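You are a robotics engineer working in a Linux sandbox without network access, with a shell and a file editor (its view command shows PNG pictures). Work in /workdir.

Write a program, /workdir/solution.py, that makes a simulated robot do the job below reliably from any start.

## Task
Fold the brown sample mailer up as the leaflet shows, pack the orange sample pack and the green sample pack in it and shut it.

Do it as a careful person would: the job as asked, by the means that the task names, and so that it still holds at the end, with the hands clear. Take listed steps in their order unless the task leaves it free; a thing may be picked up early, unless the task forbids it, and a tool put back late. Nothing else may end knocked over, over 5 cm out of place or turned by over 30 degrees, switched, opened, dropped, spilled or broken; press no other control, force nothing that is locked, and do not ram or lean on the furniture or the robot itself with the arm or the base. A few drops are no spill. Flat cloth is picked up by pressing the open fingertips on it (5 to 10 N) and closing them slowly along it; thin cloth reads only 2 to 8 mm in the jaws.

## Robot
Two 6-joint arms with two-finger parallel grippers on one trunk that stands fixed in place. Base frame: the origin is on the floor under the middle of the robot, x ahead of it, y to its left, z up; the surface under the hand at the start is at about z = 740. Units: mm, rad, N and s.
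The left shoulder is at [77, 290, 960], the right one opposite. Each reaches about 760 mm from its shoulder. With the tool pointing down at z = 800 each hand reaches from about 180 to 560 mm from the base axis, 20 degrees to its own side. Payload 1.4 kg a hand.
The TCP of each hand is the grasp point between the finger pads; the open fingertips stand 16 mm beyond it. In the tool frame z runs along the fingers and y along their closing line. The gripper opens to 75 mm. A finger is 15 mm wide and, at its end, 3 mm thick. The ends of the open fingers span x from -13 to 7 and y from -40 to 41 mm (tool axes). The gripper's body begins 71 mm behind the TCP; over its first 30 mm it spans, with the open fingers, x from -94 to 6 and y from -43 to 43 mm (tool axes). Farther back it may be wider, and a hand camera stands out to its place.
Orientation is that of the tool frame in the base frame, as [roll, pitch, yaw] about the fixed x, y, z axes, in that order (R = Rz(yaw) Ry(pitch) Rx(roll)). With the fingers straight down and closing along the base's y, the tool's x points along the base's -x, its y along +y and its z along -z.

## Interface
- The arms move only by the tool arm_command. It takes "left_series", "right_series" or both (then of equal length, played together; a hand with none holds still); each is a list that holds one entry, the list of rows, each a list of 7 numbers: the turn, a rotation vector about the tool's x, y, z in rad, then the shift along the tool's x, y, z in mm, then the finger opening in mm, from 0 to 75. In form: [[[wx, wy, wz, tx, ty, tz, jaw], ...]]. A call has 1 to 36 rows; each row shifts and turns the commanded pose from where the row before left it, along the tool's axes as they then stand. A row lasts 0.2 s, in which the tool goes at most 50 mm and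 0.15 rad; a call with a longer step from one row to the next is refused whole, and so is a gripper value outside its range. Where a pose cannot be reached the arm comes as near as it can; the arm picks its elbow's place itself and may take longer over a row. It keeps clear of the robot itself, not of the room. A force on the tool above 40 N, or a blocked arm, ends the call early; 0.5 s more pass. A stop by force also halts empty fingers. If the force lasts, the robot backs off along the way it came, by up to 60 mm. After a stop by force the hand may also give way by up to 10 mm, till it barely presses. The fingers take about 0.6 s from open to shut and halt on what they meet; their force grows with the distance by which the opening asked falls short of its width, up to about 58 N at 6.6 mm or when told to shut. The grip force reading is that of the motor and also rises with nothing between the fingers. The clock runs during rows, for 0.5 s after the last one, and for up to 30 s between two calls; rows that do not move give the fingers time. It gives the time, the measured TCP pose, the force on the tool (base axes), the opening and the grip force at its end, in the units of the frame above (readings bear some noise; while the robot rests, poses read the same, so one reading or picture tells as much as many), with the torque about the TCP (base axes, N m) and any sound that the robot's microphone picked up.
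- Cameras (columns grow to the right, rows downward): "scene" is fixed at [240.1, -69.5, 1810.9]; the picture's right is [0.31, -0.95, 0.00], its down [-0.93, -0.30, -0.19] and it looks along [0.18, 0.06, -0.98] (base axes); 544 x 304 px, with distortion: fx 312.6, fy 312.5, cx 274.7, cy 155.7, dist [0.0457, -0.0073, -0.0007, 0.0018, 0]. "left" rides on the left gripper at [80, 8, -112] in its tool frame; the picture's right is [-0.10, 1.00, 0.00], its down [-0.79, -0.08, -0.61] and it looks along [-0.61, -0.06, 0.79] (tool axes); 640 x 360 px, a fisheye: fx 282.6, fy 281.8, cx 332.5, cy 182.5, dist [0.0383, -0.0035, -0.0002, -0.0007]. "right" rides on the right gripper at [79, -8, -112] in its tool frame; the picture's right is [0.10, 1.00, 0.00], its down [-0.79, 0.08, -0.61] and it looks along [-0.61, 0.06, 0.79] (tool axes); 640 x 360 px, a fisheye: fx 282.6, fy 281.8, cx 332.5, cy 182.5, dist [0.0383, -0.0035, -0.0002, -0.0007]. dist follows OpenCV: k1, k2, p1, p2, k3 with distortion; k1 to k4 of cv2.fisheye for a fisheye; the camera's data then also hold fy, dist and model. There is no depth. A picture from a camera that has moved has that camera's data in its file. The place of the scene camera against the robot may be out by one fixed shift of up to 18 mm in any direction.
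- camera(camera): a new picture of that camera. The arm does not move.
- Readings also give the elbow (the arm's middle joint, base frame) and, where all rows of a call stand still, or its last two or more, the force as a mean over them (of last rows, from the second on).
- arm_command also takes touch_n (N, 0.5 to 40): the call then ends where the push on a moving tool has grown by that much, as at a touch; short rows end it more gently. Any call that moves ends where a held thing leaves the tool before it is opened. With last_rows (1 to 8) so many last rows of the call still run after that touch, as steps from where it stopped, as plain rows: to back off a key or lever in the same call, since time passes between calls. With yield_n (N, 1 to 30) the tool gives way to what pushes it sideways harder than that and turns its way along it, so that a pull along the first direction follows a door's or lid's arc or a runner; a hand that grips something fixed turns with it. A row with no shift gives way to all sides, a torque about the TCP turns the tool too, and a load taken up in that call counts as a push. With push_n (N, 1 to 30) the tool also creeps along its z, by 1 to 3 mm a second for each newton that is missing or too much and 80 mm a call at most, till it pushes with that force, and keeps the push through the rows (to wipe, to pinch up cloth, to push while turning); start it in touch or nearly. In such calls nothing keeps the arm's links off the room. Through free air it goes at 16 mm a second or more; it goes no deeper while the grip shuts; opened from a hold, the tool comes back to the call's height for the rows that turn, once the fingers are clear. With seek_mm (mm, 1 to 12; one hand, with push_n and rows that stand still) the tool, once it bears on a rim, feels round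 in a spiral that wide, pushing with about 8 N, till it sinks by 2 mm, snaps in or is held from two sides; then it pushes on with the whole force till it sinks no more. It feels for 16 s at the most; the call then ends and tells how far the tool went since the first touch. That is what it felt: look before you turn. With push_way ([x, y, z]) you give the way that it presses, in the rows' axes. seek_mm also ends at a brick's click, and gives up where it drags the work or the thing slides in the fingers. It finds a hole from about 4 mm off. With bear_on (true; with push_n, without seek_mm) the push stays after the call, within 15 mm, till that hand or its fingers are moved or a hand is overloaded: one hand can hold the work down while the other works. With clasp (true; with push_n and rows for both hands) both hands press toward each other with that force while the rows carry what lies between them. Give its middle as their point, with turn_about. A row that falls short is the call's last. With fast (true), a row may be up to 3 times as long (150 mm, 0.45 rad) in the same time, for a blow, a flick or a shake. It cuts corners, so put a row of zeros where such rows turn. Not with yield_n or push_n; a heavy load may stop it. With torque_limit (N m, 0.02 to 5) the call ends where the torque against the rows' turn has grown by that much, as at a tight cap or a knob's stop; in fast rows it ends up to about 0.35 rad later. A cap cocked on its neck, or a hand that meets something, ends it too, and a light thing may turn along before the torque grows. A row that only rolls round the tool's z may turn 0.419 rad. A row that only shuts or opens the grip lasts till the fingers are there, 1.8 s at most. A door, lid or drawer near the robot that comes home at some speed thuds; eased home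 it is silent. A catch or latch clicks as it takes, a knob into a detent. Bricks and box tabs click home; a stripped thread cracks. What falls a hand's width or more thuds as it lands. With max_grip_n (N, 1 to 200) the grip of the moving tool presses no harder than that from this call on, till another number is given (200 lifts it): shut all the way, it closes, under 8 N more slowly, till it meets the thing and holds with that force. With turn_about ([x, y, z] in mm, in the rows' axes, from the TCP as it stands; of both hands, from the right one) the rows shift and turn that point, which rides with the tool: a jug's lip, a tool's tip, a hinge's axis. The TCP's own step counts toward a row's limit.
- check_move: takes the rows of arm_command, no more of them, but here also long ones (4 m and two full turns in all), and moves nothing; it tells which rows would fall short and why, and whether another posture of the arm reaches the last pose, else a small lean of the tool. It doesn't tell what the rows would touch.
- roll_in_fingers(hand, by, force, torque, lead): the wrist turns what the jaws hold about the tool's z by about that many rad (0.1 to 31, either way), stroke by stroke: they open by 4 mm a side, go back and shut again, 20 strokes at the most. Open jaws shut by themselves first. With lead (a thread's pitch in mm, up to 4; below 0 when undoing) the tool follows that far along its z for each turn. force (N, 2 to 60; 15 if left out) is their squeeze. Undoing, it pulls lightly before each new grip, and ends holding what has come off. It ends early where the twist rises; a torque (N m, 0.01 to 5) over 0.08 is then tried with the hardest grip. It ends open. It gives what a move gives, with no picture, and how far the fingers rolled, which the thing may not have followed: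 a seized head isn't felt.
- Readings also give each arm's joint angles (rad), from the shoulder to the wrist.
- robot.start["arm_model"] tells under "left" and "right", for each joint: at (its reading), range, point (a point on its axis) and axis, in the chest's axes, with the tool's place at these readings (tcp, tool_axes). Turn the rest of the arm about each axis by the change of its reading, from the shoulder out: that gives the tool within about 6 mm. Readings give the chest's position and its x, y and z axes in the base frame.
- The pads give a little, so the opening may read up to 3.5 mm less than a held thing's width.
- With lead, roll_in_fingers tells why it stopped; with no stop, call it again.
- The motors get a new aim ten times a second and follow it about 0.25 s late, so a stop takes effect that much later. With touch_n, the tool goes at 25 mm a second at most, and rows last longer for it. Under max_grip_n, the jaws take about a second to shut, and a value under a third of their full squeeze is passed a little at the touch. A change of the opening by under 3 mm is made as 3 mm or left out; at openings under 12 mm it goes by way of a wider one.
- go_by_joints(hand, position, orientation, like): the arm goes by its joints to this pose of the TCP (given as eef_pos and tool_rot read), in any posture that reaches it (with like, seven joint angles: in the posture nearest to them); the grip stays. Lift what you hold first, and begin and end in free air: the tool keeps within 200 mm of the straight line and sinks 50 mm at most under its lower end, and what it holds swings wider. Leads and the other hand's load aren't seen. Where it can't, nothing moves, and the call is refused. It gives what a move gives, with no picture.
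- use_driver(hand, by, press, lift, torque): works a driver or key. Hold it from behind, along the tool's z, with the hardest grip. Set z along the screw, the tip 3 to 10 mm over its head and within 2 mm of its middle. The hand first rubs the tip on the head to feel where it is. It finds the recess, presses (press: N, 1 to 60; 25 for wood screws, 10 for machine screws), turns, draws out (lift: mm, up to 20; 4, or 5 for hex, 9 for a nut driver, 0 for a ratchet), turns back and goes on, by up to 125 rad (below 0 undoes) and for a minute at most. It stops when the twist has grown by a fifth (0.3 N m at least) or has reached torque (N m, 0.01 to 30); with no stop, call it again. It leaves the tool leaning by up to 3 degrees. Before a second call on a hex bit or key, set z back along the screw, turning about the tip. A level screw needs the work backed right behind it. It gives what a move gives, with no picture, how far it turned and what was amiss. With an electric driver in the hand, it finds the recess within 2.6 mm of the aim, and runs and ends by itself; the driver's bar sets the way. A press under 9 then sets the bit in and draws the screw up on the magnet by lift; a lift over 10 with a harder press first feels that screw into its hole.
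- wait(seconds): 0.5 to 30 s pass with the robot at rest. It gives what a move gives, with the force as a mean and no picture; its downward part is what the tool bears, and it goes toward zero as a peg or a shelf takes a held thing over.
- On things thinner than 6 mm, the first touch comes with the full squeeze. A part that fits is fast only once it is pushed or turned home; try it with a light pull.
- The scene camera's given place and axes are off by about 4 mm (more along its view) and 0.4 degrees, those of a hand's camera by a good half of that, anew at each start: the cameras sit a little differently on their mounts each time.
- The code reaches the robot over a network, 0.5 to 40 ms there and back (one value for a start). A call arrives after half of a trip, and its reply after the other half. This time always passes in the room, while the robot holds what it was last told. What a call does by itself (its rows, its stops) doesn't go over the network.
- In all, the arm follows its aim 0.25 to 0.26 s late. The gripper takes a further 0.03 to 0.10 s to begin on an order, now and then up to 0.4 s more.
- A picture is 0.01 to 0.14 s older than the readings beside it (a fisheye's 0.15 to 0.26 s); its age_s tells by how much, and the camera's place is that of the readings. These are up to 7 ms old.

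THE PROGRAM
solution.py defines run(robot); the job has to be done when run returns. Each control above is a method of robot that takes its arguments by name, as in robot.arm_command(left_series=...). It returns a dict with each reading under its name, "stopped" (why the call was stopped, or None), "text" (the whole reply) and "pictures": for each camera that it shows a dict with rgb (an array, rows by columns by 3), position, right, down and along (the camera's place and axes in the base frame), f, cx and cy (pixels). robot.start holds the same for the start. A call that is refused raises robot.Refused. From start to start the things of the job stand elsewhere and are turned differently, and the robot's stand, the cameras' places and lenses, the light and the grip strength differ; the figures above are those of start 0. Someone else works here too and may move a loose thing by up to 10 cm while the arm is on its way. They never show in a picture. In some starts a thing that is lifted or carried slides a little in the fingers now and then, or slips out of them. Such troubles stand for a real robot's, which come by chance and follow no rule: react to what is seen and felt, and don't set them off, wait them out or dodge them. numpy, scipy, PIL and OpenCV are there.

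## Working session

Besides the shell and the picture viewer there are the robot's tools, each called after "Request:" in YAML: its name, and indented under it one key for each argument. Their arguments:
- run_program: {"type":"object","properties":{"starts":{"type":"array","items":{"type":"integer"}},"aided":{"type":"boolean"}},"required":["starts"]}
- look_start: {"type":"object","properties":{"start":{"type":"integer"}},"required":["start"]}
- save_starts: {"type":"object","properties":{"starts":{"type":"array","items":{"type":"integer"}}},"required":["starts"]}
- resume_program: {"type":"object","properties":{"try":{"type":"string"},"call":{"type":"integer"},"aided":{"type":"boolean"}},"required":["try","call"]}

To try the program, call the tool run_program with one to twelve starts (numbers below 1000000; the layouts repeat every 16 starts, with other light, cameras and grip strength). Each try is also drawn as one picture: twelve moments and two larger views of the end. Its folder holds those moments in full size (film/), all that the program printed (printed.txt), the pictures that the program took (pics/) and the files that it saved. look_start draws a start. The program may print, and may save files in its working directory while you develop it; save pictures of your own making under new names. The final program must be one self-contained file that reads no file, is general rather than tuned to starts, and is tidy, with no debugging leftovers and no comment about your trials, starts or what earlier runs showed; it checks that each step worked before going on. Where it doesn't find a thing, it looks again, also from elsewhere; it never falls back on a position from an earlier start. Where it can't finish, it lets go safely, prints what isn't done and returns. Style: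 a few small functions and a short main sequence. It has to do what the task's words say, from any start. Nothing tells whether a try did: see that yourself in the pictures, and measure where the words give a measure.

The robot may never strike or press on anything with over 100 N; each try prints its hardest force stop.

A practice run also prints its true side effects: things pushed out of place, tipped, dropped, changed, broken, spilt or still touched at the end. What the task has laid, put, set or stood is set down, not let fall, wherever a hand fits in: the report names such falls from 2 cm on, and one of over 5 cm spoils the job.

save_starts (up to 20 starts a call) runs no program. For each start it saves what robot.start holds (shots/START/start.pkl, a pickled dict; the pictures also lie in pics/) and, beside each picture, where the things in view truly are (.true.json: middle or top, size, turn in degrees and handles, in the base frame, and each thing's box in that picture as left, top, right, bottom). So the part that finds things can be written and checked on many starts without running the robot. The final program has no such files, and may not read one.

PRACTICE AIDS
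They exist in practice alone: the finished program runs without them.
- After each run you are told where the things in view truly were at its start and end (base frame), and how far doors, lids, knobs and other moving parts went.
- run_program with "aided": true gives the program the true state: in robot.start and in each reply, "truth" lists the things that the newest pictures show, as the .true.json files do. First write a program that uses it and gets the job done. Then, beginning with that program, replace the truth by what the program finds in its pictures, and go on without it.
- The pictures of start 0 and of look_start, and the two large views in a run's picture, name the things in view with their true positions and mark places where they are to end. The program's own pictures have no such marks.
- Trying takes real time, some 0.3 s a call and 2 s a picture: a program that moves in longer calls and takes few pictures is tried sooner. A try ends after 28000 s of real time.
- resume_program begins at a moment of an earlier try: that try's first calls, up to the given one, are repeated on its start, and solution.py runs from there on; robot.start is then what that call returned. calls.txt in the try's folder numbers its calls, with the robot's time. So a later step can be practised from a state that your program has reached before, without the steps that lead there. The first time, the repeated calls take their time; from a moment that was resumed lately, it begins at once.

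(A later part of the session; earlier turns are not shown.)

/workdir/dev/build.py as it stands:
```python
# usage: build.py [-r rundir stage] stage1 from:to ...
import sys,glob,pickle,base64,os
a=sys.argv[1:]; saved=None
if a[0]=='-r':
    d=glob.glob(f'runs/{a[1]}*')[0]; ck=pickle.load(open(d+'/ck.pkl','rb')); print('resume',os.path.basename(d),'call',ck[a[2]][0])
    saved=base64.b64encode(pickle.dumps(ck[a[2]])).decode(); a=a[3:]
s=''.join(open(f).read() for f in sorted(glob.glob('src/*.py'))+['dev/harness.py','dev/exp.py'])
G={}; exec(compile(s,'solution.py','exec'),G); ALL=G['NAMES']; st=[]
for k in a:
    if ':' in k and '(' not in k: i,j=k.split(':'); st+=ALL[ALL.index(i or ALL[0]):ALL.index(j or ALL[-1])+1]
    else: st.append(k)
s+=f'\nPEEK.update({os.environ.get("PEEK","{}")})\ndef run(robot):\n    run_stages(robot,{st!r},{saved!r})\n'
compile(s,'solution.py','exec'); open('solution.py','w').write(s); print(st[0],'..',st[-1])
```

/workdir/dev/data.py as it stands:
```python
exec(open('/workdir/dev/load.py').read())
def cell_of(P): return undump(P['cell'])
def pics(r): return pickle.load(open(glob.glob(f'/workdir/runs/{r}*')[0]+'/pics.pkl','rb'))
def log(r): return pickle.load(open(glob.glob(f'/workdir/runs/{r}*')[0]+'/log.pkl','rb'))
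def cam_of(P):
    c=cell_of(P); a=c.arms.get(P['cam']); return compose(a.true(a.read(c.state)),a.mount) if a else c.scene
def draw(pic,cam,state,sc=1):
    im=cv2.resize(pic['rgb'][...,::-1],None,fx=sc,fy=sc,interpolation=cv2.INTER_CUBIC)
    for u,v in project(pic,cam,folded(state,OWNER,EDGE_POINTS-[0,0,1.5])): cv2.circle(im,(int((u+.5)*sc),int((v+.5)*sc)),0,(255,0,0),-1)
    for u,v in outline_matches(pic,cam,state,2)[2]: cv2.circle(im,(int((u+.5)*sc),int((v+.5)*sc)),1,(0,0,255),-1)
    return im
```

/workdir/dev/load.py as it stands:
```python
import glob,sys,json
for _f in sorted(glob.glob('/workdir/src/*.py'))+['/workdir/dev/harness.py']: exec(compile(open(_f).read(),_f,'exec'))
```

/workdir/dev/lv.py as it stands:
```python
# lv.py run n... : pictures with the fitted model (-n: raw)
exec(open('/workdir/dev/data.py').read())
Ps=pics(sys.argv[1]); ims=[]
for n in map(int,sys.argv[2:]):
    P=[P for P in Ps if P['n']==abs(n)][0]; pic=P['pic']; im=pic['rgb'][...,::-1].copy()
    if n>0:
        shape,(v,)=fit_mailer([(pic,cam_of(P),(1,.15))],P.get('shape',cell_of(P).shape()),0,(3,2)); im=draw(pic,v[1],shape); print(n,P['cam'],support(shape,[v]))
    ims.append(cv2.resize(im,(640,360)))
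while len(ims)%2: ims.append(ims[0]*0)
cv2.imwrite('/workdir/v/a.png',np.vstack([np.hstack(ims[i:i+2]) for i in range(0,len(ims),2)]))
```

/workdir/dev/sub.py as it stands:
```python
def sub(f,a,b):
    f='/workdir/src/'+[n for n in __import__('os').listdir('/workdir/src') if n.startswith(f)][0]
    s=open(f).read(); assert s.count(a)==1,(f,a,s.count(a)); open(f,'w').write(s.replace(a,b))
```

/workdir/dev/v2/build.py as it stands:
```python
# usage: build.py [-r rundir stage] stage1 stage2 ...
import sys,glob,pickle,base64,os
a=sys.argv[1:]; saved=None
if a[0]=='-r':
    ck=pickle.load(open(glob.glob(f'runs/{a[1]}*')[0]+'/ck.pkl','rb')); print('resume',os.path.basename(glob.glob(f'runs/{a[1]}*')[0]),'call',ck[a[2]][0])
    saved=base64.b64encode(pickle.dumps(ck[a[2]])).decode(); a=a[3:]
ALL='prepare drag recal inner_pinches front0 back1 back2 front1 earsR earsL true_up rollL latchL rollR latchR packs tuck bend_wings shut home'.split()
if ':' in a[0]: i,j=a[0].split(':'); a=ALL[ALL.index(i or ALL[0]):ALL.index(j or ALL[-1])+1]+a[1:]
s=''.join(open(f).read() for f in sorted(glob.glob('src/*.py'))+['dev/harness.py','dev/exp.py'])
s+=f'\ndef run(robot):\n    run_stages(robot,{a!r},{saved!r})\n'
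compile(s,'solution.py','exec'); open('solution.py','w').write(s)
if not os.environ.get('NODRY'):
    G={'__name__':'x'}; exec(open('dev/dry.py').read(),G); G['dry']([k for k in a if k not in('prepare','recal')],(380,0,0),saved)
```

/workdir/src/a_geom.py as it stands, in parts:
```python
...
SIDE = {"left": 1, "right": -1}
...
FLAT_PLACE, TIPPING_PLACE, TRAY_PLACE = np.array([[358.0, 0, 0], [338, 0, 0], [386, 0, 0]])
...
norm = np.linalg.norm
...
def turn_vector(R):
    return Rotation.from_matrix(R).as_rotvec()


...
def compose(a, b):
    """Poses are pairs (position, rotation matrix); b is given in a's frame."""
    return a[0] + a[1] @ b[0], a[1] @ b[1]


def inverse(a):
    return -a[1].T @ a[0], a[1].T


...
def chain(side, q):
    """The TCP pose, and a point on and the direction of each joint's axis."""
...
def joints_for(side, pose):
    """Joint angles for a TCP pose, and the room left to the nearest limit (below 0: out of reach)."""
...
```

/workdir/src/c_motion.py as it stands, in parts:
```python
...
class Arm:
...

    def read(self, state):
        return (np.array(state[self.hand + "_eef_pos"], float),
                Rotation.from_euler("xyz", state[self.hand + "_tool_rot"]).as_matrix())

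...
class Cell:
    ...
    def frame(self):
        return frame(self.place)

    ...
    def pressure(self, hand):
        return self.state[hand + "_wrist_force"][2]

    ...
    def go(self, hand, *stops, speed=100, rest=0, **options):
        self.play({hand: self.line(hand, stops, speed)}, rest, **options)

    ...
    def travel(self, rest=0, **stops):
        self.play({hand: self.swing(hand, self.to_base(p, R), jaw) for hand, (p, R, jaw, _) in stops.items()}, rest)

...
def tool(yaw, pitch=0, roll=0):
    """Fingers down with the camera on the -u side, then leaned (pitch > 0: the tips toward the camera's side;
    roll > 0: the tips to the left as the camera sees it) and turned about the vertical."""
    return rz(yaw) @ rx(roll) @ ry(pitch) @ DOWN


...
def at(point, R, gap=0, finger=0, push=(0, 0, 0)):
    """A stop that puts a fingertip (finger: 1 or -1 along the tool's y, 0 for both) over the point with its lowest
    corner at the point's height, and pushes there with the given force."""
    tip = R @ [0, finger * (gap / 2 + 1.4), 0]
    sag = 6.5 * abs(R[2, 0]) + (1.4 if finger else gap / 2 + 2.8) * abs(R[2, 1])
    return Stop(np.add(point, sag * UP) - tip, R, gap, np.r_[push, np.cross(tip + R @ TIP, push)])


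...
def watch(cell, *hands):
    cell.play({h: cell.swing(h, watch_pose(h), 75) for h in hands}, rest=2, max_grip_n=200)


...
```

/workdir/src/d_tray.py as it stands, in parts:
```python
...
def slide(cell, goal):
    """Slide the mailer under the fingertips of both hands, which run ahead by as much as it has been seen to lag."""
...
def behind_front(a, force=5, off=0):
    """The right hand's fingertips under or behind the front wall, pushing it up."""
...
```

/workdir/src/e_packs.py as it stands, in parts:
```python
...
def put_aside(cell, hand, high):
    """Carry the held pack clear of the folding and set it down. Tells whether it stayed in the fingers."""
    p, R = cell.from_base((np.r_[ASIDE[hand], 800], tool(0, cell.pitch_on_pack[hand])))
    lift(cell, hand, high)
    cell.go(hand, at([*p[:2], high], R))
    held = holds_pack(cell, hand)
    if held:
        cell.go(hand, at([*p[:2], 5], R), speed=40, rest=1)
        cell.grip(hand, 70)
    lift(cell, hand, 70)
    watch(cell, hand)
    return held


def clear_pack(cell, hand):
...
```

```bash
cd /workdir && grep -h CAL runs/117*/log.txt | awk 'NR%2==0'; python3 dev/p.py 117_start9 bend_wings bend_wings LOOK | head -3; python3 dev/p.py 117_start10 raise_front | sed -n 8,75p | cut -c1-140
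```

```text
174 CAL [360.2  -1.9  -0.2] gauge [9.8 4.9 0.2]
143 CAL [358.9  -0.    0.7] gauge [12.1 -2.  -0.7]
173 CAL [355.6  -0.6  -3.8] gauge [-10.6   0.6   0.8]
147 CAL [357.9  -4.9  -0.1] gauge [6.1 0.9 0.1]
143 CAL [357.2  -1.1   0.7] gauge [-0.2  4.1  0.3]
# 117_start9
566 LOOK [380 -2 -1] moved [6 -2 1] err[2 0 0] Lw=86(93) Rw=3(94)
570 LOOK [381 -1 -1] Lw=86(93) Rw=4(94)
274 LOOK [377 -1 1] moved [-9 -1 1] err[2 0 0] F=16 B=84
275 slide: L[-6 102 62] e[-7 2 1] f[-1 0 2] R[-7 -104 62] e[-7 -4 0] f[-1 -1 2] |[2 0 0]|
276 slide: L[-4 101 15] e[-5 1 1] f[1 0 1] R[-4 -103 13] e[-3 -3 0] f[0 0 2] |[2 0 0]|
277 slide: L[-4 102 3] e[-5 2 -2] f[2 0 8] R[-4 -102 2] e[-4 -2 -2] f[2 0 7] |[2 0 0]|
278 slide: L[-1 104 3] e[-18 2 -2] f[-5 0 7] R[-1 -103 2] e[-14 -6 -3] f[-7 -2 8] |[2 1 0]|
279 slide: L[2 98 62] e[1 -2 0] f[1 0 -3] R[0 -98 61] e[0 2 -1] f[1 0 -2] |[2 0 1]|
280 watch: |[2 0 1]|
283 LOOK [387 0 0] err[2 0 1] Li=18
284 raise_front: R[-140 -33 68] e[-6 -8 -7] f[3 2 -1] L[16 221 133] e[-4 1 -1] f[3 0 0] |[2 0 0]|
285 pin: L[14 8 85] f[-4 1 1] |[2 0 0]|
286 pin: L[-3 16 -6] e[-17 8 -13] f[3 3 27] |[2 0 0]|
287 raise_front: L[-5 15 -6] e[-19 7 -13] f[1 7 31] |[2 0 0]|
288 raise_front: R[-135 -30 11] e[-4 -5 -4] f[0 1 2] |[2 0 0]|
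[call 289 stopped: stopped in row 5 (left hand): the force on the tool passed its limit a]
289 raise_front: R[-126 -26 6] e[-18 -1 -31] f[2 -1 2] |[2 -1 0]|
Trouble: a move was stopped: stopped in row 5 (left hand): the force on the tool passed its limit at 40 N (the readings are from after the s
290 let_go: L[4 9 5] e[0 0 -2] f[-1 2 3] g0/1 |[2 -1 0]|
291 let_go: L[0 9 80] e[-4 0 -8] f[-1 0 -3] g0/0 |[2 -1 0]|
292 watch: |[2 -1 0]|
293 let_go: R[-124 -26 10] e[2 1 1] f[2 1 -4] |[3 -1 0]|
294 let_go: R[-122 -23 94] e[4 4 4] f[0 0 -3] |[7 2 -1]|
295 watch: |[8 2 0]|
296 watch: |[8 2 0]|
299 LOOK [393 3 -1] moved [6 3 -1]
300 slide: L[-14 107 54] e[-14 7 -8] f[0 1 1] R[-3 -102 64] e[-4 -2 2] f[0 0 2]
301 slide: L[-12 107 8] e[-11 7 -6] f[1 0 1] R[0 -102 15] e[-1 -2 2] f[-1 -1 2]
302 slide: L[-12 106 1] e[-11 6 -4] f[0 -1 20] R[-1 -104 3] e[-1 -4 -2] f[0 2 5]
303 slide: L[-6 107 2] e[3 11 -3] f[3 2 14] R[-4 -105 4] e[3 0 -1] f[4 2 0] |[8 3 -1]|
304 slide: L[-4 104 56] e[-3 4 -6] f[1 0 -1] R[5 -100 64] e[5 0 3] f[1 0 -2] |[7 2 0]|
305 watch: |[7 2 0]|
308 LOOK [391 3 -1] moved [5 3 -1] err[2 0 1]
309 raise_front: R[-138 -32 70] e[-2 -7 -5] f[2 1 -1] L[13 223 129] e[-7 3 -5] f[3 1 0] |[2 0 0]|
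310 pin: L[7 14 76] e[-7 6 -9] f[-4 1 1] |[2 0 0]|
[call 311 stopped: stopped in row 9 (left hand): the force on the tool passed its limit a]
311 pin: L[-3 13 5] e[-17 5 -3] f[3 1 6] g0/3 |[3 -3 0]| B=84
Trouble: a move was stopped: stopped in row 9 (left hand): the force on the tool passed its limit at 47 N (the readings are from after the s
312 let_go: L[-8 17 7] e[-5 4 -1] f[3 -1 -1] g0/0 |[0 -2 0]|
313 let_go: L[-6 14 87] e[-3 2 -3] f[1 0 -2] g0/0 |[0 -2 0]|
314 watch: |[0 -2 0]|
315 let_go: R[-132 -26 78] f[-1 1 -3] |[0 -2 0]|
316 let_go: R[-144 -79 134] e[2 2 3] f[0 0 -2] |[0 -2 0]|
317 watch: |[1 -2 1]|
318 watch: |[1 -2 1]|
321 LOOK [391 1 -1] moved [0 -2 0] err[1 0 1]
322 raise_front: R[-140 -32 70] e[-5 -7 -5] f[3 2 0] L[14 222 137] e[-6 2 3] f[3 -1 1]
323 pin: L[10 15 79] e[-4 7 -6] f[-5 2 1]
324 pin: L[-8 22 -6] e[-22 14 -14] f[2 5 36] |[2 -1 0]|
325 raise_front: L[-10 22 -7] e[-24 14 -14] f[5 5 38] |[2 -1 0]|
326 raise_front: R[-135 -30 11] e[-4 -5 -4] f[0 0 2] |[2 -1 0]|
327 raise_front: R[-104 -27 37] e[4 -2 1] f[-7 -2 -3] |[2 -1 0]| F=46
328 raise_front: R[-36 -26 50] e[4 -1 -1] f[-6 -2 3] |[2 -1 0]| F=120
329 overbend: R[-36 -27 50] e[4 -2 0] f[-7 -1 2] |[2 -1 0]|
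330 overbend: R[-29 -26 46] e[3 -2 0] f[-6 -2 3] |[2 -1 0]| F=129
331 overbend: R[-25 -25 42] e[0 0 2] f[-8 -6 12] |[2 -1 0]| F=134
332 overbend: R[-28 -22 37] e[-9 2 5] f[-14 -15 30] |[2 -1 0]|
333 overbend: R[-28 -24 35] e[-9 1 2] f[-12 -12 30] |[2 -1 0]|
[call 334 stopped: stopped in row 1 (right hand): the force on the tool passed its limit]
334 overbend: R[-30 -21 38] e[-13 4 10] f[-2 -1 6] g0/0 |[2 -1 1]| F=136 LFe=-3 RFe=-3
Trouble: a move was stopped: stopped in row 1 (right hand): the force on the tool passed its limit at 50 N (the readings are from after the 
335 let_go: L[1 16 5] e[0 -1 -2] f[3 4 10] |[2 -1 1]|
336 let_go: L[-3 16 80] e[-3 0 -9] f[0 -1 -2] |[2 -1 1]|
337 watch: |[2 -1 1]|
338 let_go: R[-30 -20 39] e[0 0 -2] f[-1 -1 1] g0/0 |[2 -1 1]|
339 let_go: R[-27 -20 120] e[3 0 -3] f[1 1 -2] g0/0 |[44 2 6]| F=80 RBe=-41 lid=-42
340 watch: |[44 2 7]| LBe=-41
341 watch: |[44 2 7]|
344 LOOK [435 3 5] moved [44 2 6] err[0 0 1] F=81 lid=-42 RBe=-41
345 slide: L[-5 104 52] e[-10 4 -10] f[0 0 1] R[-5 -103 59] e[-1 -3 -2] f[-5 -1 0] |[0 0 1]|
```

```bash
cd /workdir && grep -n "Trouble\|^==" runs/117_start11/log.txt | cut -c1-80 | head -20
```

```text
1:== calibrate call 0 t 0.0
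24:== clear_packL call 43 t 62.5
41:== clear_packR call 59 t 93.2
56:== lay_blank call 73 t 120.2
100:== start_sideL call 143 t 211.3
116:== start_sideR call 160 t 237.4
131:== raise_back call 176 t 260.8
185:== raise_front call 236 t 353.3
209:Trouble: a move was stopped: stopped in row 1 (left hand): the force on the 
243:Trouble: a move was stopped: stopped in row 9 (left hand): the force on the 
274:== fold_earsR call 336 t 491.6
291:== fold_earsL call 357 t 556.7
314:== square_ends call 386 t 632.6
355:Trouble: the end walls are not upright
401:Trouble: the end walls are not upright
444:Trouble: the end walls are not upright
449:Trouble: a move was stopped: out of reach
```

```bash
cd /workdir && cat > dev/t3.py <<'E'
exec(open('/workdir/dev/data.py').read())
np.set_printoptions(precision=2)
def gload(side,q):
    (p,R),points,axes=chain(side,q); masses=[1.25,0.85,0.46,0.35,0.6]
    centres=np.vstack([(points[1:4]+points[2:5])/2,points[4]+np.outer([20,75],R[:,2])])
    return np.array([0]+[axes[i]@np.cross(np.array(masses[i-1:])@(centres[i-1:]-points[i]),[0,0,-0.00981]) for i in range(1,6)])
for r in sys.argv[1:]:
  Ps=pics(r)
  for h in SIDE:
    D=[]
    for P in Ps:
        if P['cam']==h and ('survey' in P['who']):
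            c=cell_of(P); a=c.arms[h]; qr=joints_for(a.side,a.read(c.state))[0]; qt=joints_for(a.side,a.told)[0]
            D.append((qt-qr,a.lead,gload(a.side,qr),a.q-qr))
    e,l,g,m=map(np.array,zip(*D)); out=[]
    for j in range(6):
        A=np.c_[l[:,j],g[:,j]+(j in(0,5))*1e-9]; k=np.linalg.lstsq(A,e[:,j],rcond=1e-4)[0]; out.append((k[0],k[1],(e[:,j]-A@k).std()))
    out=np.array(out); print(r,h[0],'fr',out[:,0],'g',out[1:5,1],'res',out[:,2],'now',np.sqrt((m**2).mean(0)))
print(g[:10].T)
E
python3 dev/t3.py 117_start5 117_start8 117_start9 117_start10 117_start11 115_start2 115_start7
```

```text
117_start5 l fr [-0.    0.34  0.2   0.38  0.42  0.54] g [-0.02  0.   -0.27 -0.51] res [0.1  0.19 0.29 0.23 0.12 0.12] now [0.13 0.26 0.29 0.28 0.17 0.14]
117_start5 r fr [0.02 0.24 0.12 0.4  0.42 0.56] g [ 0.    0.04 -0.36 -0.3 ] res [0.19 0.31 0.54 0.4  0.16 0.2 ] now [0.22 0.31 0.59 0.44 0.19 0.21]
117_start8 l fr [0.01 0.21 0.05 0.31 0.47 0.39] g [ 0.01 -0.02  0.04 -0.69] res [0.09 0.23 0.44 0.32 0.16 0.14] now [0.14 0.24 0.48 0.38 0.2  0.23]
117_start8 r fr [0.01 0.14 0.08 0.51 0.51 0.59] g [-0.01  0.05 -0.38 -0.91] res [0.14 0.29 0.49 0.38 0.16 0.14] now [0.15 0.33 0.58 0.42 0.22 0.17]
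117_start9 l fr [0.01 0.33 0.22 0.42 0.49 0.65] g [-0.01  0.04 -0.47 -0.52] res [0.15 0.28 0.51 0.38 0.12 0.2 ] now [0.18 0.3  0.55 0.43 0.15 0.25]
117_start9 r fr [0.08 0.29 0.2  0.43 0.45 0.62] g [-0.01  0.03 -0.35 -0.57] res [0.17 0.2  0.41 0.3  0.12 0.22] now [0.18 0.22 0.44 0.34 0.16 0.26]
117_start10 l fr [0.05 0.32 0.26 0.55 0.63 0.54] g [-0.    0.   -0.19 -0.15] res [0.15 0.2  0.29 0.27 0.13 0.12] now [0.18 0.21 0.29 0.29 0.18 0.14]
117_start10 r fr [0.06 0.22 0.12 0.42 0.52 0.64] g [-0.02  0.05 -0.39 -0.48] res [0.17 0.29 0.41 0.36 0.16 0.24] now [0.19 0.34 0.49 0.41 0.18 0.3 ]
117_start11 l fr [0.01 0.31 0.11 0.54 0.48 0.52] g [-0.02  0.07 -0.5  -0.14] res [0.11 0.25 0.41 0.35 0.16 0.18] now [0.14 0.3  0.57 0.44 0.18 0.21]
117_start11 r fr [0.   0.27 0.13 0.41 0.57 0.52] g [-0.02  0.1  -0.73 -0.3 ] res [0.1  0.16 0.32 0.42 0.15 0.15] now [0.14 0.26 0.59 0.56 0.17 0.18]
115_start2 l fr [0.03 0.3  0.2  0.47 0.44 0.49] g [-0.    0.01 -0.16 -0.67] res [0.09 0.17 0.36 0.28 0.15 0.12] now [0.09 0.18 0.36 0.3  0.19 0.16]
115_start2 r fr [-0.02  0.32  0.26  0.38  0.52  0.42] g [ 0.01  0.   -0.43  0.11] res [0.08 0.15 0.26 0.35 0.11 0.17] now [0.13 0.16 0.26 0.41 0.12 0.23]
115_start7 l fr [0.01 0.31 0.09 0.48 0.51 0.57] g [-0.01  0.04 -0.32 -0.75] res [0.09 0.16 0.29 0.33 0.15 0.17] now [0.1  0.18 0.38 0.38 0.2  0.19]
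115_start7 r fr [0.04 0.31 0.27 0.59 0.45 0.53] g [ 0.    0.03 -0.37 -0.41] res [0.16 0.24 0.5  0.43 0.12 0.22] now [0.21 0.24 0.51 0.48 0.15 0.3 ]
[[ 0.    0.    0.    0.    0.    0.    0.    0.    0.    0.  ]
 [ 6.67 10.77  8.66  8.62 10.74  8.61  7.72  5.78  6.48  7.31]
 [ 4.57  4.7   4.52  4.42  4.53  3.73  4.34  3.99  4.55  3.94]
 [ 0.03  0.17  0.39  0.19 -0.01  0.04  0.62  0.73  0.73  0.08]
 [ 0.24  0.16  0.21  0.06  0.01  0.29  0.17  0.22 -0.16 -0.01]
 [ 0.    0.   -0.   -0.    0.   -0.    0.   -0.    0.   -0.  ]]
```

```bash
cd /workdir && cat > dev/sync.py <<'E'
exec(open('/workdir/dev/data.py').read())
for r in sys.argv[1:]:
    print(r); last={h:np.zeros(6)+99 for h in SIDE}; L=log(r)
    for i,l in enumerate(L):
        st=l['state']; why=st['stopped'] or ''.join(k for k in st if 'out of reach' in k)
        if why: print('   ',l['n'],l['who'][0],l['hands'],re.sub('stopped in |the force on the tool passed its','',why)[:50],'before: f',[round(L[i-1]['state'][h+'_wrist_force'][2]) for h in SIDE],'after',[round(st[h+'_wrist_force'][2]) for h in SIDE])
        if l['who'][0]=='watch':
            for h in l['hands']:
                p=np.array(st[h+'_eef_pos']); R=Rotation.from_euler('xyz',st[h+'_tool_rot']).as_matrix(); F=frame(l['place'])[1]
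                e=np.r_[F@(l['tip'][h][0]-l['aim'][h][0]),np.degrees(F@turn_vector(l['tip'][h][1]@l['aim'][h][1].T))]
                if norm((e-last[h])*[1,1,1,3,3,3])>6: print(l['n'],h[0],e); last[h]=e
E
python3 dev/sync.py 117_start10 117_start11 115_start2
```

```text
117_start10
1 l [ 1.4  0.2 -0.   0.2 -0.3 -0.1]
1 r [-1.  -0.3 -0.  -0.2 -0.2 -0.2]
    289 raise_front ['right'] row 5 (left hand):  limit at 40 N (the readings ar before: f [31, 2] after [12, 2]
292 l [-4.2 -0.7 -1.9  2.   1.7 -0.1]
    311 pin ['left'] row 9 (left hand):  limit at 47 N (the readings ar before: f [1, -1] after [6, 0]
314 l [-3.6 -0.1  5.   2.5  1.2  0.1]
    334 overbend ['right'] row 1 (right hand):  limit at 50 N (the readings a before: f [36, 30] after [16, 6]
337 l [-2.  -2.6 -3.6  1.6  1.8  0.2]
    365 pin ['left'] row 9 (left hand):  limit at 46 N (the readings ar before: f [1, -2] after [7, -1]
368 l [-3.1 -2.1  5.6  3.2  1.2  0.6]
117_start11
1 l [ 0.1 -0.3  1.3 -0.  -0.1  0.3]
1 r [ 1.6 -0.9 -0.4 -0.1 -0.2 -0.2]
    262 overbend ['right'] row 1 (left hand):  limit at 40 N (the readings ar before: f [29, 8] after [14, 1]
265 l [-3.4 -1.1 -4.3  1.4  2.  -0.2]
    302 pin ['left'] row 9 (left hand):  limit at 52 N (the readings ar before: f [0, -1] after [6, 0]
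305 l [-3.6 -0.3  4.2  3.4  0.9  0.8]
    537 square_ends ['left'] left hand out of reach, approached as far as the a before: f [-1, 1] after [-4, 0]
115_start2
1 l [ 0.5 -0.2  0.3 -0.1 -0.2 -0. ]
1 r [-0.3 -0.4 -0.  -0.1  0.1 -0.2]
    180 pinch_up ['right'] row 2 (right hand): the held thing left the tool;  before: f [0, 24] after [0, 5]
    368 lock_tabs ['left'] row 2 (left hand): the held thing left the tool; t before: f [26, 27] after [1, 12]
    383 lift ['right'] right hand out of reach, approached as far as the  before: f [23, 33] after [23, -3]
386 l [ 1.3  2.8 -7.3  0.   2.4  0.3]
    408 roll_side ['right'] row 20 (right hand): the held thing left the tool; before: f [8, 1] after [3, 1]
    415 lock_tabs ['right'] row 2 (right hand): the held thing left the tool;  before: f [-3, 28] after [-1, 0]
433 l [-0.8  0.4 -0.3  0.2 -0.   0.2]
    504 bend_tuck ['right'] row 5 (right hand): the held thing left the tool;  before: f [1, 0] after [0, 0]
```

```bash
cd /workdir && cat > dev/fmax.py <<'E'
exec(open('/workdir/dev/data.py').read())
import collections
M=collections.defaultdict(dict); R=[d.split('/')[-1] for a in sys.argv[1:] for d in sorted(glob.glob(f'/workdir/runs/{a}*'))]
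for r in R:
    for l in log(r):
        for h in SIDE:
            k=(l['who'][-1],l['who'][0],h[0]); M[k][r]=max(M[k].get(r,0),norm(l['state'][h+'_wrist_force']))
print(R)
for k,v in M.items():
    if max(v.values())>28: print(*k,*['%d'%v.get(r,0) for r in R])
E
python3 dev/fmax.py 115_start2 115_start7 117; for s in 5 8 9; do python3 dev/p.py 117_start$s raise_front raise_front 'pin|overb|LOOK' | cut -c1-100 | awk '/pin/||/#/{print;next} /overbend/{o=$0;n++; if(n==1)print} /LOOK/&&o{print o;print}'; done; python3 dev/p.py 117_start11 250 336 | grep -v "let_go\|watch\|slide" | cut -c1-110
```

```text
['115_start2', '115_start7', '117_start10', '117_start11', '117_start5', '117_start8', '117_start9']
start_side pinch_up l 29 29 28 24 28 27 29
start_side pinch_up r 27 26 27 26 27 28 27
raise_back pinch_up r 28 27 26 28 27 29 27
raise_back take_lid r 32 29 29 29 30 31 28
let_go let_go r 32 0 7 11 0 0 4
let_go watch r 32 0 5 5 0 0 4
raise_back overbend r 25 28 27 28 28 30 28
raise_back raise_back r 25 27 27 28 27 28 28
raise_front watch l 33 31 2 36 33 27 33
raise_front raise_front l 33 35 39 37 34 29 34
raise_front pin l 31 31 36 37 32 29 30
raise_front overbend l 33 34 37 37 34 29 34
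raise_front overbend r 16 17 36 16 16 18 17
raise_front lift l 33 32 0 37 33 28 33
fold_ears watch l 32 31 0 36 33 28 33
fold_ears watch r 27 27 0 27 27 27 31
fold_ears fold_ear l 33 32 0 37 33 29 33
fold_ears fold_ear r 28 27 0 28 27 28 31
fold_ears pin r 26 27 0 27 27 26 31
square_ends square_ends r 26 27 0 27 28 27 31
square_ends draw_ends_together r 27 28 0 28 27 28 31
square_ends watch r 26 27 0 28 27 26 30
close_side watch l 7 22 0 0 29 31 20
close_side watch r 26 27 0 0 26 27 30
close_side raise_side l 8 22 0 0 30 30 22
close_side raise_side r 27 27 0 0 28 27 30
close_side settle l 8 22 0 0 29 30 20
close_side settle r 27 28 0 0 27 27 31
close_side roll_side l 6 22 0 0 30 28 22
close_side roll_side r 27 27 0 0 28 34 30
close_side lock_tabs l 29 28 0 0 33 33 32
close_side lock_tabs r 32 31 0 0 28 34 31
close_side press l 28 26 0 0 31 27 34
close_side press r 32 30 0 0 28 35 30
close_side unpin l 0 0 0 0 29 32 20
square_ends ease_end_out r 0 0 0 0 0 0 31
square_ends settle r 0 0 0 0 0 0 31
# 117_start5
294 pin: L[15 7 83] f[-3 2 0] |[1 0 -1]| B=85
295 pin: L[2 14 -5] e[-12 6 -13] f[-2 6 32]
300 overbend: R[-35 -27 51] e[4 -2 0] f[-7 -1 2] F=120
310 overbend: R[-18 -21 28] e[0 4 0] f[-6 1 5] LFe=-43 RFe=-43
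316 LOOK [387 0 0] F=90 LFe=-22 RFe=-22
# 117_start8
276 pin: L[14 6 85] e[0 -2 1] f[-4 2 1] B=85
277 pin: L[0 12 -6] e[-14 4 -13] f[3 4 29]
282 overbend: R[-38 -27 50] e[1 -2 0] f[-6 -1 2] F=119
291 overbend: R[-27 -20 26] e[-10 4 -2] f[-9 0 10]
297 LOOK [385 0 -1] F=89 LFe=-19 RFe=-19
# 117_start9
259 pin: L[12 8 86] e[-2 0 1] f[-4 2 0] B=85
260 pin: L[-1 14 -5] e[-15 6 -13] f[-1 4 30]
265 overbend: R[-37 -26 50] e[2 0 -1] f[-8 -1 1] F=120
275 overbend: R[-18 -24 24] e[-1 0 -4] f[-5 0 9] F=155 LFe=-58 RFe=-58
281 LOOK [382 -2 -1] moved [-3 0 0] err[4 0 0] F=93 LFe=-31 RFe=-33
# 117_start11
254 LOOK [384 -1 -2] moved [-2 -1 -2] err[1 0 1] F=15
255 raise_front: R[-139 -32 68] e[-4 -7 -6] f[2 3 -2] L[21 219 134] f[4 0 0]
256 pin: L[15 7 83] f[-4 3 0]
257 pin: L[-1 13 -5] e[-15 5 -13] f[2 2 26]
258 raise_front: L[-3 13 -6] e[-17 5 -14] f[4 2 25]
259 raise_front: R[-135 -30 10] e[-4 -5 -5] f[0 0 2]
260 raise_front: R[-116 -29 30] e[-8 -4 -6] f[-10 -2 -3] F=27
261 raise_front: R[-94 -36 35] e[-54 -11 -16] f[-21 -5 8] |[14 3 5]| F=33 B=84
[call 262 stopped: stopped in row 1 (left hand): the force on the tool passed its limit a]
262 overbend: R[-92 -38 34] e[-52 -13 -16] f[-1 0 1] |[23 2 7]| F=17 lid=-43
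Trouble: a move was stopped: stopped in row 1 (left hand): the force on the tool passed its limit at 40 N (the
272 LOOK [405 0 5] moved [21 2 7] F=18 lid=-43 Li=14
281 LOOK [399 0 3] moved [13 0 3] err[2 -1 0] B=83
290 LOOK [394 -1 1] moved [8 -1 1] err[1 0 1]
299 LOOK [387 -1 -1] moved [1 -1 -1] err[1 0 1]
300 raise_front: R[-139 -28 73] e[-4 -3 -2] f[3 2 -1] L[12 221 128] e[-8 1 -6] f[5 0 0]
301 pin: L[5 11 74] e[-9 3 -11] f[-4 2 0]
[call 302 stopped: stopped in row 9 (left hand): the force on the tool passed its limit a]
302 pin: L[-9 5 4] e[-23 -3 -3] f[1 0 6] g0/0 |[3 -3 0]|
Trouble: a move was stopped: stopped in row 9 (left hand): the force on the tool passed its limit at 52 N (the
312 LOOK [389 -3 -1] moved [2 -3 0] err[1 -1 1]
313 raise_front: R[-142 -31 70] e[-7 -6 -5] f[2 2 -2] L[12 224 136] e[-8 4 3] f[4 0 0]
314 pin: L[12 14 78] e[-2 6 -7] f[-4 1 1]
315 pin: L[-7 24 -8] e[-21 16 -15] f[-3 4 37]
316 raise_front: L[-8 23 -8] e[-22 15 -15] f[6 4 37]
317 raise_front: R[-135 -30 12] e[-4 -5 -3] f[0 0 3]
318 raise_front: R[-104 -28 37] e[4 -3 1] f[-7 -3 -3] F=48
319 raise_front: R[-38 -28 49] e[2 -3 -2] f[-7 -1 2] F=119
320 overbend: R[-37 -28 49] e[2 -3 -1] f[-6 0 2]
321 overbend: R[-30 -28 44] e[2 -3 -1] f[-5 -1 2] F=130
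322 overbend: R[-26 -26 39] f[-8 -2 7] F=137 LFe=-4 RFe=-4
323 overbend: R[-25 -22 33] e[-5 3 1] f[-8 -3 10] F=142 LFe=-14 RFe=-14
324 overbend: R[-24 -21 30] e[-7 4 1] f[-9 -2 13] F=145 LFe=-21 RFe=-21
325 overbend: R[-24 -21 29] e[-6 4 1] f[-8 -3 12] LFe=-26 RFe=-26
326 overbend: R[-23 -22 28] e[-6 3 -1] f[-7 -1 14] F=147
327 overbend: R[-23 -22 28] e[-6 3 -1] f[-6 2 14] LFe=-29 RFe=-29
328 overbend: R[-23 -22 27] e[-6 3 -1] f[-9 1 13] LFe=-32 RFe=-32
329 overbend: R[-22 -22 26] e[-5 2 -2] f[-7 3 14] F=149 LFe=-36 RFe=-36
330 overbend: R[-23 -21 27] e[-5 4 -1] f[-6 -2 9]
332 raise_front: R[-80 -26 54] e[-2 -2 -1] f[3 2 -2] F=89 LFe=-19 RFe=-19
333 lift: R[-75 -22 103] e[3 3 3] f[0 0 -2]
336 LOOK [388 -5 -1] err[2 0 0] F=89 LFe=-18 RFe=-19
```

```bash
cd /workdir && sed -n 46,58p dev/v2/exp_last.py | cut -c1-260; for s in 115_start2 115_start7 117_start5 117_start8 117_start9; do python3 dev/p.py $s raise_front raise_front 'raise_front: R|LOOK' | cut -c1-100 | grep -v "^#" | tail -7 | head -4 | grep -v "L\[" | tr '\n' ';'; echo; done
python3 - <<'E'
exec(open('dev/sub.py').read())
sub('c_','''    def read(self, state):
''','''    def recover(self, state):
        """After a stop under load the standing command is not quite known; at rest in free air the reading tells it."""
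        self.told = compose(compose(self.read(state), inverse(chain(self.side, self.q)[0])), self.told)

    def read(self, state):
''')
sub('f_','''                    watch(cell, hand)
                break
''','''                    watch(cell, hand)
                    arm.recover(cell.state)
                break
''')
E
cat > dev/exp.py <<'E'
def probe(cell):
    slide(cell, TRAY_PLACE)
    R, pinning = behind_front(0).R, tool(-90, -44)
    cell.travel(right=at([-135, -25, 70], R), left=at([-125, 150, 60], tool(-90, -45),75))
    cell.go("right", at([-131, -25, 10], R))
    cell.go("right", at([-131, -25, 2], R),speed=40)
    for a in range(10,36,5): cell.go("right", behind_front(a), speed=40)
E
PEEK="{'probe':['left','right']}" python3 dev/build.py -r 117_start11 raise_back probe
```

```text
def front1(c,top=156):
    h='right'; v=-25; R=tool(90,-43,-12); L=tool(-90,-44)
    up(c,h,70); look(c)
    c.travel(right=at([-135,v,70],R),left=at([20,220,130],tool(-45,-35)))
    hold(c,'left',14,8,L,26,high=80); c.go('left',at([14,8,3],L,push=(-3,0,-26)))
    def P(a,f=5,off=0):
        w=np.clip((a-60)/40,0,1); r=62-12*w; g=np.interp(a,[10,15,35,60,110,130],[-2,-6,-6,0,0,1])
        return at([-61.5-r*cs(a)-(4+off)*sn(a),v,max(1,1.5+r*sn(a)-14*(1-w)-(2+off)*cs(a)*w)],R,push=np.array([f*sn(a)-g*cs(a),0,(f*cs(a)+g*sn(a))*np.clip((a-15)/15,0,1)]))
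    c.go(h,at([-131,v,10],R)); c.go(h,at([-131,v,2],R),*[P(a) for a in np.arange(10,46,5)],speed=40); show(c,'45',[h],[h])
    c.go(h,*[P(a) for a in np.arange(50,121,5)],speed=50); show(c,'120',[h],[h]); c.angles['front']=150
    overbend(c,h,P,-1,121,top,0.15,17); c.angles.update({'front':90,'left front ear':-24,'right front ear':-24})
    c.go(h,*[P(a,0,8) for a in np.arange(145,75,-10)],speed=80)
    up(c,h); show(c,'out',[h],[h])
266 LOOK [384 -1 2] moved [-2 -1 2] err[2 0 0] B=86;271 raise_front: R[-135 -30 12] e[-4 -6 -3] f[-1 2 2];272 raise_front: R[-102 -28 39] e[6 -3 2] f[-6 -1 -3] F=48;
240 LOOK [380 1 -1] moved [-6 1 -1] B=87;245 raise_front: R[-135 -30 12] e[-4 -5 -3] f[0 0 3];246 raise_front: R[-110 -25 36] e[-2 0 0] f[-9 -2 -2] F=40;
292 LOOK [387 0 0];297 raise_front: R[-138 -33 9] e[-7 -8 -6] f[-1 0 2];298 raise_front: R[-105 -26 38] e[3 -1 1] f[-5 -2 -4] F=45;
274 LOOK [385 -1 -1] moved [-1 -1 -1] err[0 1 1];279 raise_front: R[-137 -30 12] e[-6 -5 -3] f[0 1 2];280 raise_front: R[-108 -27 37] e[0 -2 0] f[-8 -3 -1] F=43;
257 LOOK [385 -1 -1] moved [-1 -1 -1];262 raise_front: R[-134 -30 10] e[-3 -5 -4] f[-1 2 2];263 raise_front: R[-112 -28 33] e[-3 -3 -4] f[-9 -3 -1] F=38;
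resume 117_start11 call 236
probe .. probe
```

Request:
resume_program:
  try: "117_start11"
  call: 236
  aided: true

```text
start 11: the program ran to its end; ended at 395 s after 90 calls; force stops 0; side effects: none; picture: runs/118_start11/film.png
truly, at the start (base frame, mm): brown sample mailer middle [399.0, 15.0, 741.0], turned -73.0 degrees; orange sample pack middle [562.0, 434.0, 749.0], turned 109.0 degrees; brown sample mailer inside top [403.0, 16.0, 743.0], turned -73.0 degrees; green sample pack middle [445.0, -364.0, 749.0], turned -105.0 degrees; brown sample mailer left inner wall middle [342.0, 205.0, 741.0], turned to 0.0 degrees (shut 90.0, open 0.0); brown sample mailer left wall top middle [352.0, 173.0, 741.0], turned to 0.0 degrees (shut 90.0, open 0.0); brown sample mailer left outer wall middle [362.0, 139.0, 741.0], turned to 0.0 degrees (shut 90.0, open 0.0); brown sample mailer left back ear middle [452.0, 158.0, 741.0], turned to 0.0 degrees (shut 90.0, open 0.0); brown sample mailer left front ear middle [277.0, 106.0, 741.0], turned to -0.0 degrees (shut 90.0, open 0.0); brown sample mailer right front ear middle [347.0, -129.0, 741.0], turned to -0.0 degrees (shut 90.0, open 0.0); brown sample mailer front wall middle [311.0, -12.0, 741.0], turned to 0.0 degrees (shut 90.0, open 0.0); brown sample mailer left lid wing middle [546.0, 174.0, 741.0], turned to 0.0 degrees (shut 90.0, open 0.0); brown sample mailer back wall middle [489.0, 41.0, 741.0], turned to -0.0 degrees (shut 90.0, open 0.0); brown sample mailer right outer wall middle [437.0, -110.0, 741.0], turned to 0.0 degrees (shut 90.0, open 0.0); brown sample mailer right wall top middle [447.0, -143.0, 741.0], turned to 0.0 degrees (shut 90.0, open 0.0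); brown sample mailer lid middle [576.0, 67.0, 741.0], turned to 0.0 degrees (shut 90.0, open 0.0)
truly, at the end (base frame, mm): brown sample mailer middle [426.0, 1.0, 742.0], turned -92.0 degrees; orange sample pack middle [375.0, 438.0, 749.0], turned 180.0 degrees; brown sample mailer inside top [430.0, 1.0, 743.0], turned -92.0 degrees; green sample pack middle [419.0, -389.0, 749.0], turned -179.0 degrees; brown sample mailer front wall middle [333.0, 5.0, 744.0], turned to 4.2 degrees (shut 90.0, open 0.0); brown sample mailer left front ear middle [339.0, 127.0, 744.0], turned to 0.0 degrees (shut 90.0, open 0.0); brown sample mailer right front ear middle [329.0, -117.0, 744.0], turned to 0.6 degrees (shut 90.0, open 0.0); brown sample mailer right outer wall middle [420.0, -129.0, 741.0], turned to -0.0 degrees (shut 90.0, open 0.0); brown sample mailer left wall top middle [432.0, 166.0, 742.0], turned to -0.2 degrees (shut 90.0, open 0.0); brown sample mailer left inner wall middle [434.0, 199.0, 750.0], turned to 15.6 degrees (shut 90.0, open 0.0); brown sample mailer left outer wall middle [431.0, 131.0, 742.0], turned to 0.0 degrees (shut 90.0, open 0.0); brown sample mailer right wall top middle [419.0, -164.0, 742.0], turned to 0.4 degrees (shut 90.0, open 0.0); brown sample mailer back wall middle [490.0, -1.0, 773.0], turned to 84.2 degrees (shut 90.0, open 0.0); brown sample mailer right inner wall middle [418.0, -197.0, 749.0], turned to 13.9 degrees (shut 90.0, open 0.0); brown sample mailer right back ear middle [505.0, -117.0, 770.0], turned to -44.4 degrees (shut 90.0, open 0.0); brown sample mailer lid middle [538.0, -3.0, 844.0], turned to -42.1 degrees (shut 90.0, open 0.0)
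truly, parts that move: brown sample mailer left inner wall turns from 90 (shut) to 0 (open) degrees: 0 at the start, -0.1 to 40.2 on the way, 15.6 at the end; brown sample mailer left wall top turns from 90 (shut) to 0 (open) degrees: 0 at the start, -0.5 to 11.1 on the way, -0.2 at the end; brown sample mailer left outer wall turns from 90 (shut) to 0 (open) degrees: 0 at the start, -0.1 to 0.4 on the way, 0 at the end; brown sample mailer left back ear turns from 90 (shut) to 0 (open) degrees: 0 at the start, -78.9 to 0 on the way, -44.4 at the end; brown sample mailer left front ear turns from 90 (shut) to 0 (open) degrees: -0 at the start, -0 to -0 on the way, 0 at the end; brown sample mailer right front ear turns from 90 (shut) to 0 (open) degrees: -0 at the start, -0 to 0.6 on the way, 0.6 at the end; brown sample mailer front wall turns from 90 (shut) to 0 (open) degrees: 0 at the start, -5.9 to 48.3 on the way, 4.2 at the end; brown sample mailer left lid wing turns from 90 (shut) to 0 (open) degrees: 0 at the start, 0 to 8.4 on the way, 1.4 at the end
END probe 395.1
```

```bash
cd /workdir && python3 dev/p.py 118 probe probe probe
```

```text
# 118_start11
300 probe: R[-138 -33 68] e[-3 -8 -7] f[2 2 -2] L[-124 149 66] f[2 1 0] g75/0 Li=16 Ri=14 F=3 B=85 LBe=-45 RBe=-45
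303 probe: R[-133 -30 10] e[-2 -5 -5] f[-2 -1 3]
306 probe: R[-133 -30 2] e[-2 -5 -5] f[-1 -2 2]
309 probe: R[-117 -25 6] e[7 0 0] f[-1 -2 3] |[11 2 0]|
312 probe: R[-102 -22 15] e[21 3 7] f[0 0 -2] |[26 4 0] z3 t3|
315 probe: R[-95 -18 25] e[26 7 12] f[0 1 -4] |[28 5 0]|
318 probe: R[-90 -14 35] e[29 11 16] f[0 -1 -4] |[28 5 0]|
321 probe: R[-87 -16 39] e[30 9 15] f[-1 0 -3] |[28 5 0]| lid=-42
324 probe: R[-84 -17 43] e[31 8 15] f[-1 1 -4] |[28 5 0]|
END probe 395
```

```bash
cd /workdir && python3 dev/p.py 117_start11 190 254 | grep -v "watch\|settle" | cut -c1-130; grep -c . runs/118_start11/log.txt; python3 dev/p.py 118 237 299 'LOOK|call' | cut -c1-130 | head -20
```

```text
# 117_start11
190 pinch_up: R[-97 34 72] e[-5 0 -2] f[3 3 -1] g75/0
194 LOOK [360 -4 1] F=23
195 slide: L[-4 102 62] e[-4 2 1] f[-1 0 1] R[-6 -102 60] e[-5 -2 -2] f[-1 0 1]
196 slide: L[-2 101 14] e[-3 1 0] f[0 0 2] R[-3 -102 12] e[-2 -2 -2] f[0 0 2]
197 slide: L[-3 102 2] e[-4 2 -2] f[-2 3 7] R[-4 -102 2] e[-3 -2 -3] f[1 1 11]
198 slide: L[-7 102 3] f[4 -3 0] R[0 -100 3] e[10 -1 -2] f[4 1 5] |[3 0 2]|
199 slide: L[6 98 64] e[5 -2 2] f[0 -1 -3] R[3 -100 60] e[4 0 -2] f[1 0 -2] |[2 0 2]|
203 LOOK [340 0 2] moved [2 0 2]
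204 take_lid: R[-72 -21 87] e[-4 -6 -4] f[3 2 0] g75/0
205 take_lid: R[-75 -25 5] e[-7 -10 -9] f[0 0 9] g75/0 |[-2 -1 1] z14 t9| F=-2
206 take_lid: L[184 176 92] e[0 -2 -4] f[-1 0 1] g75/0 |[-1 -1 1] z12 t7| F=-5
207 take_lid: L[207 63 51] e[2 -2 2] f[-5 0 3] g75/0 |[-1 -1 1] z12 t7|
208 take_lid: L[193 67 64] e[-2 -2 -3] f[5 -1 -4] g26/0 |[-2 -1 1] z14 t9| B=5 Lw=6
209 take_lid: R[-76 -27 8] e[-8 -12 -8] f[0 0 27] g74/0 |[0 -1 1]| F=3 B=19 lid=8
210 take_lid: R[-57 -29 -3] e[-16 -14 -8] f[0 -2 28] g20/0 |[-5 -1 1]|
211 take_lid: L[80 65 148] e[4 -1 1] f[5 0 -2] g26/1 |[-5 -1 1]| B=73
212 take_lid: L[83 64 144] e[7 -4 4] f[-4 0 1] g14/0 |[-5 -1 1]| Lw=1
213 take_lid: L[78 66 142] e[2 -2 1] f[3 0 4] g2/59 |[-5 -1 1]| lid=15
214 overbend: L[63 65 144] e[-9 -3 3] f[7 1 6] g2/60 |[-5 -1 1]| B=84 lid=2
215 overbend: L[71 65 143] e[4 -3 4] f[2 0 7] g2/60 |[-5 -1 1]| lid=-3
216 overbend: L[66 65 142] e[6 -3 6] f[4 2 12] g2/60 |[-5 -1 1]| B=90 lid=-10
217 overbend: L[58 65 140] e[-2 -3 4] f[4 2 8] g2/60 |[-5 -1 1]| B=100 lid=-24
218 overbend: L[39 65 133] e[-10 -3 1] f[9 2 2] g2/60 |[-5 -1 1]| B=121 lid=-46
219 overbend: L[30 66 127] e[-9 -2 1] f[6 3 6] g2/60 |[-5 -1 1]| B=130 lid=-54
220 overbend: L[24 66 122] e[-6 -2 3] f[5 2 9] g2/59 |[-5 -1 1]| B=137 LBe=-4 RBe=-4 lid=-59
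221 overbend: L[19 66 117] e[-3 -2 6] f[3 4 14] g2/60 |[-5 -1 1]| B=143 LBe=-15 RBe=-15 lid=-64
222 overbend: L[12 66 108] e[-4 -2 7] f[2 10 23] g2/60 |[-5 -1 1]| B=149 LBe=-32 RBe=-32 lid=-71
223 overbend: L[9 66 98] e[-6 -2 3] f[1 7 17] g2/59 |[-5 -1 1]| B=160 LBe=-72 RBe=-72 lid=-82
224 overbend: L[8 66 96] e[-6 -2 2] f[1 7 20] g2/60 |[-5 -1 1]| LBe=-77 RBe=-77
225 overbend: L[7 66 96] e[-7 -2 1] f[2 8 21] g2/60 |[-5 -1 1]|
226 overbend: L[5 67 95] e[-9 -1 0] f[6 7 20] g2/60 |[-5 -1 1]| B=162
227 overbend: L[9 66 97] e[-5 -2 3] f[2 6 17] g2/60 |[-5 -1 1]|
229 raise_back: L[66 64 143] e[-4 -4 3] f[-7 0 -3] g2/60 |[-3 -2 -1]| B=99 LBe=-45 RBe=-45 lid=-21
230 raise_back: L[69 64 142] e[-1 -4 2] f[-4 0 0] g40/0 |[-3 -2 -1]| lid=-32
231 raise_back: L[90 177 143] e[1 -1 -2] f[3 -1 -3] g60/0 |[-3 -2 -1]| B=90
232 lift: R[-38 -12 69] e[3 3 -1] f[1 0 -2] g20/0 |[-3 -2 0]| lid=-40
236 LOOK [336 -3 1] moved [-4 -2 -1] err[2 1 1] B=89 lid=-40 LBe=-45 RBe=-46
237 slide: L[-4 101 62] e[-5 1 0] f[0 0 2] R[-7 -104 59] e[-6 -4 -2] f[-1 -1 1] |[2 1 1]|
238 slide: L[-2 100 14] e[-3 1 0] f[0 1 1] R[-3 -102 11] e[-2 -2 -2] f[0 0 2]
239 slide: L[-3 101 3] e[-4 1 -2] f[0 0 6] R[-3 -102 2] e[-2 -2 -3] f[1 -1 13]
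240 slide: L[2 100 2] e[-8 -1 -2] f[-4 1 2] R[-14 -105 2] e[-22 -5 -3] f[-7 -1 11] |[-11 -1 -1]| B=86
241 slide: L[3 95 62] e[2 -5 1] f[0 0 -2] R[0 -97 59] e[1 3 -3] f[0 0 -2] |[-10 -1 0]|
245 LOOK [375 -1 -1] moved [-11 -1 -1] B=85
246 slide: L[-4 101 61] e[-4 1 0] f[-1 1 1] R[-4 -102 58] e[-5 -2 -4] f[-1 -1 2]
247 slide: L[-3 101 14] e[-2 1 0] f[-1 0 1] R[-2 -102 11] e[-3 -2 -3] f[0 0 1]
248 slide: L[-5 101 2] e[-4 1 -2] f[0 2 5] R[-1 -101 2] e[-2 -1 -3] f[-2 -2 12]
249 slide: L[6 102 2] e[-9 0 -3] f[-4 1 3] R[-4 -104 2] e[-22 -6 -3] f[-7 -1 11] |[-1 -1 -2]|
250 slide: L[3 96 62] e[4 -4 1] f[0 0 -2] R[2 -98 60] e[2 2 -2] f[1 0 -1] |[-1 -1 -1]|
254 LOOK [384 -1 -2] moved [-2 -1 -2] err[1 0 1] F=15
32
# 118_start11
257 LOOK [377 -1 -2] moved [-9 -1 -2] F=24 B=85 lid=-41 LBe=-45 Li=15 RBe=-45 Ri=14
278 LOOK [387 -1 -2] moved [1 -1 -2]
299 LOOK [386 -1 -2] moved [0 -1 -2] err[1 0 1] F=15
```

```bash
cd /workdir && python3 dev/lv.py 117_start9 564 565 566 -565
```

```text
564 left 256
565 right 184
566 scene 123
```

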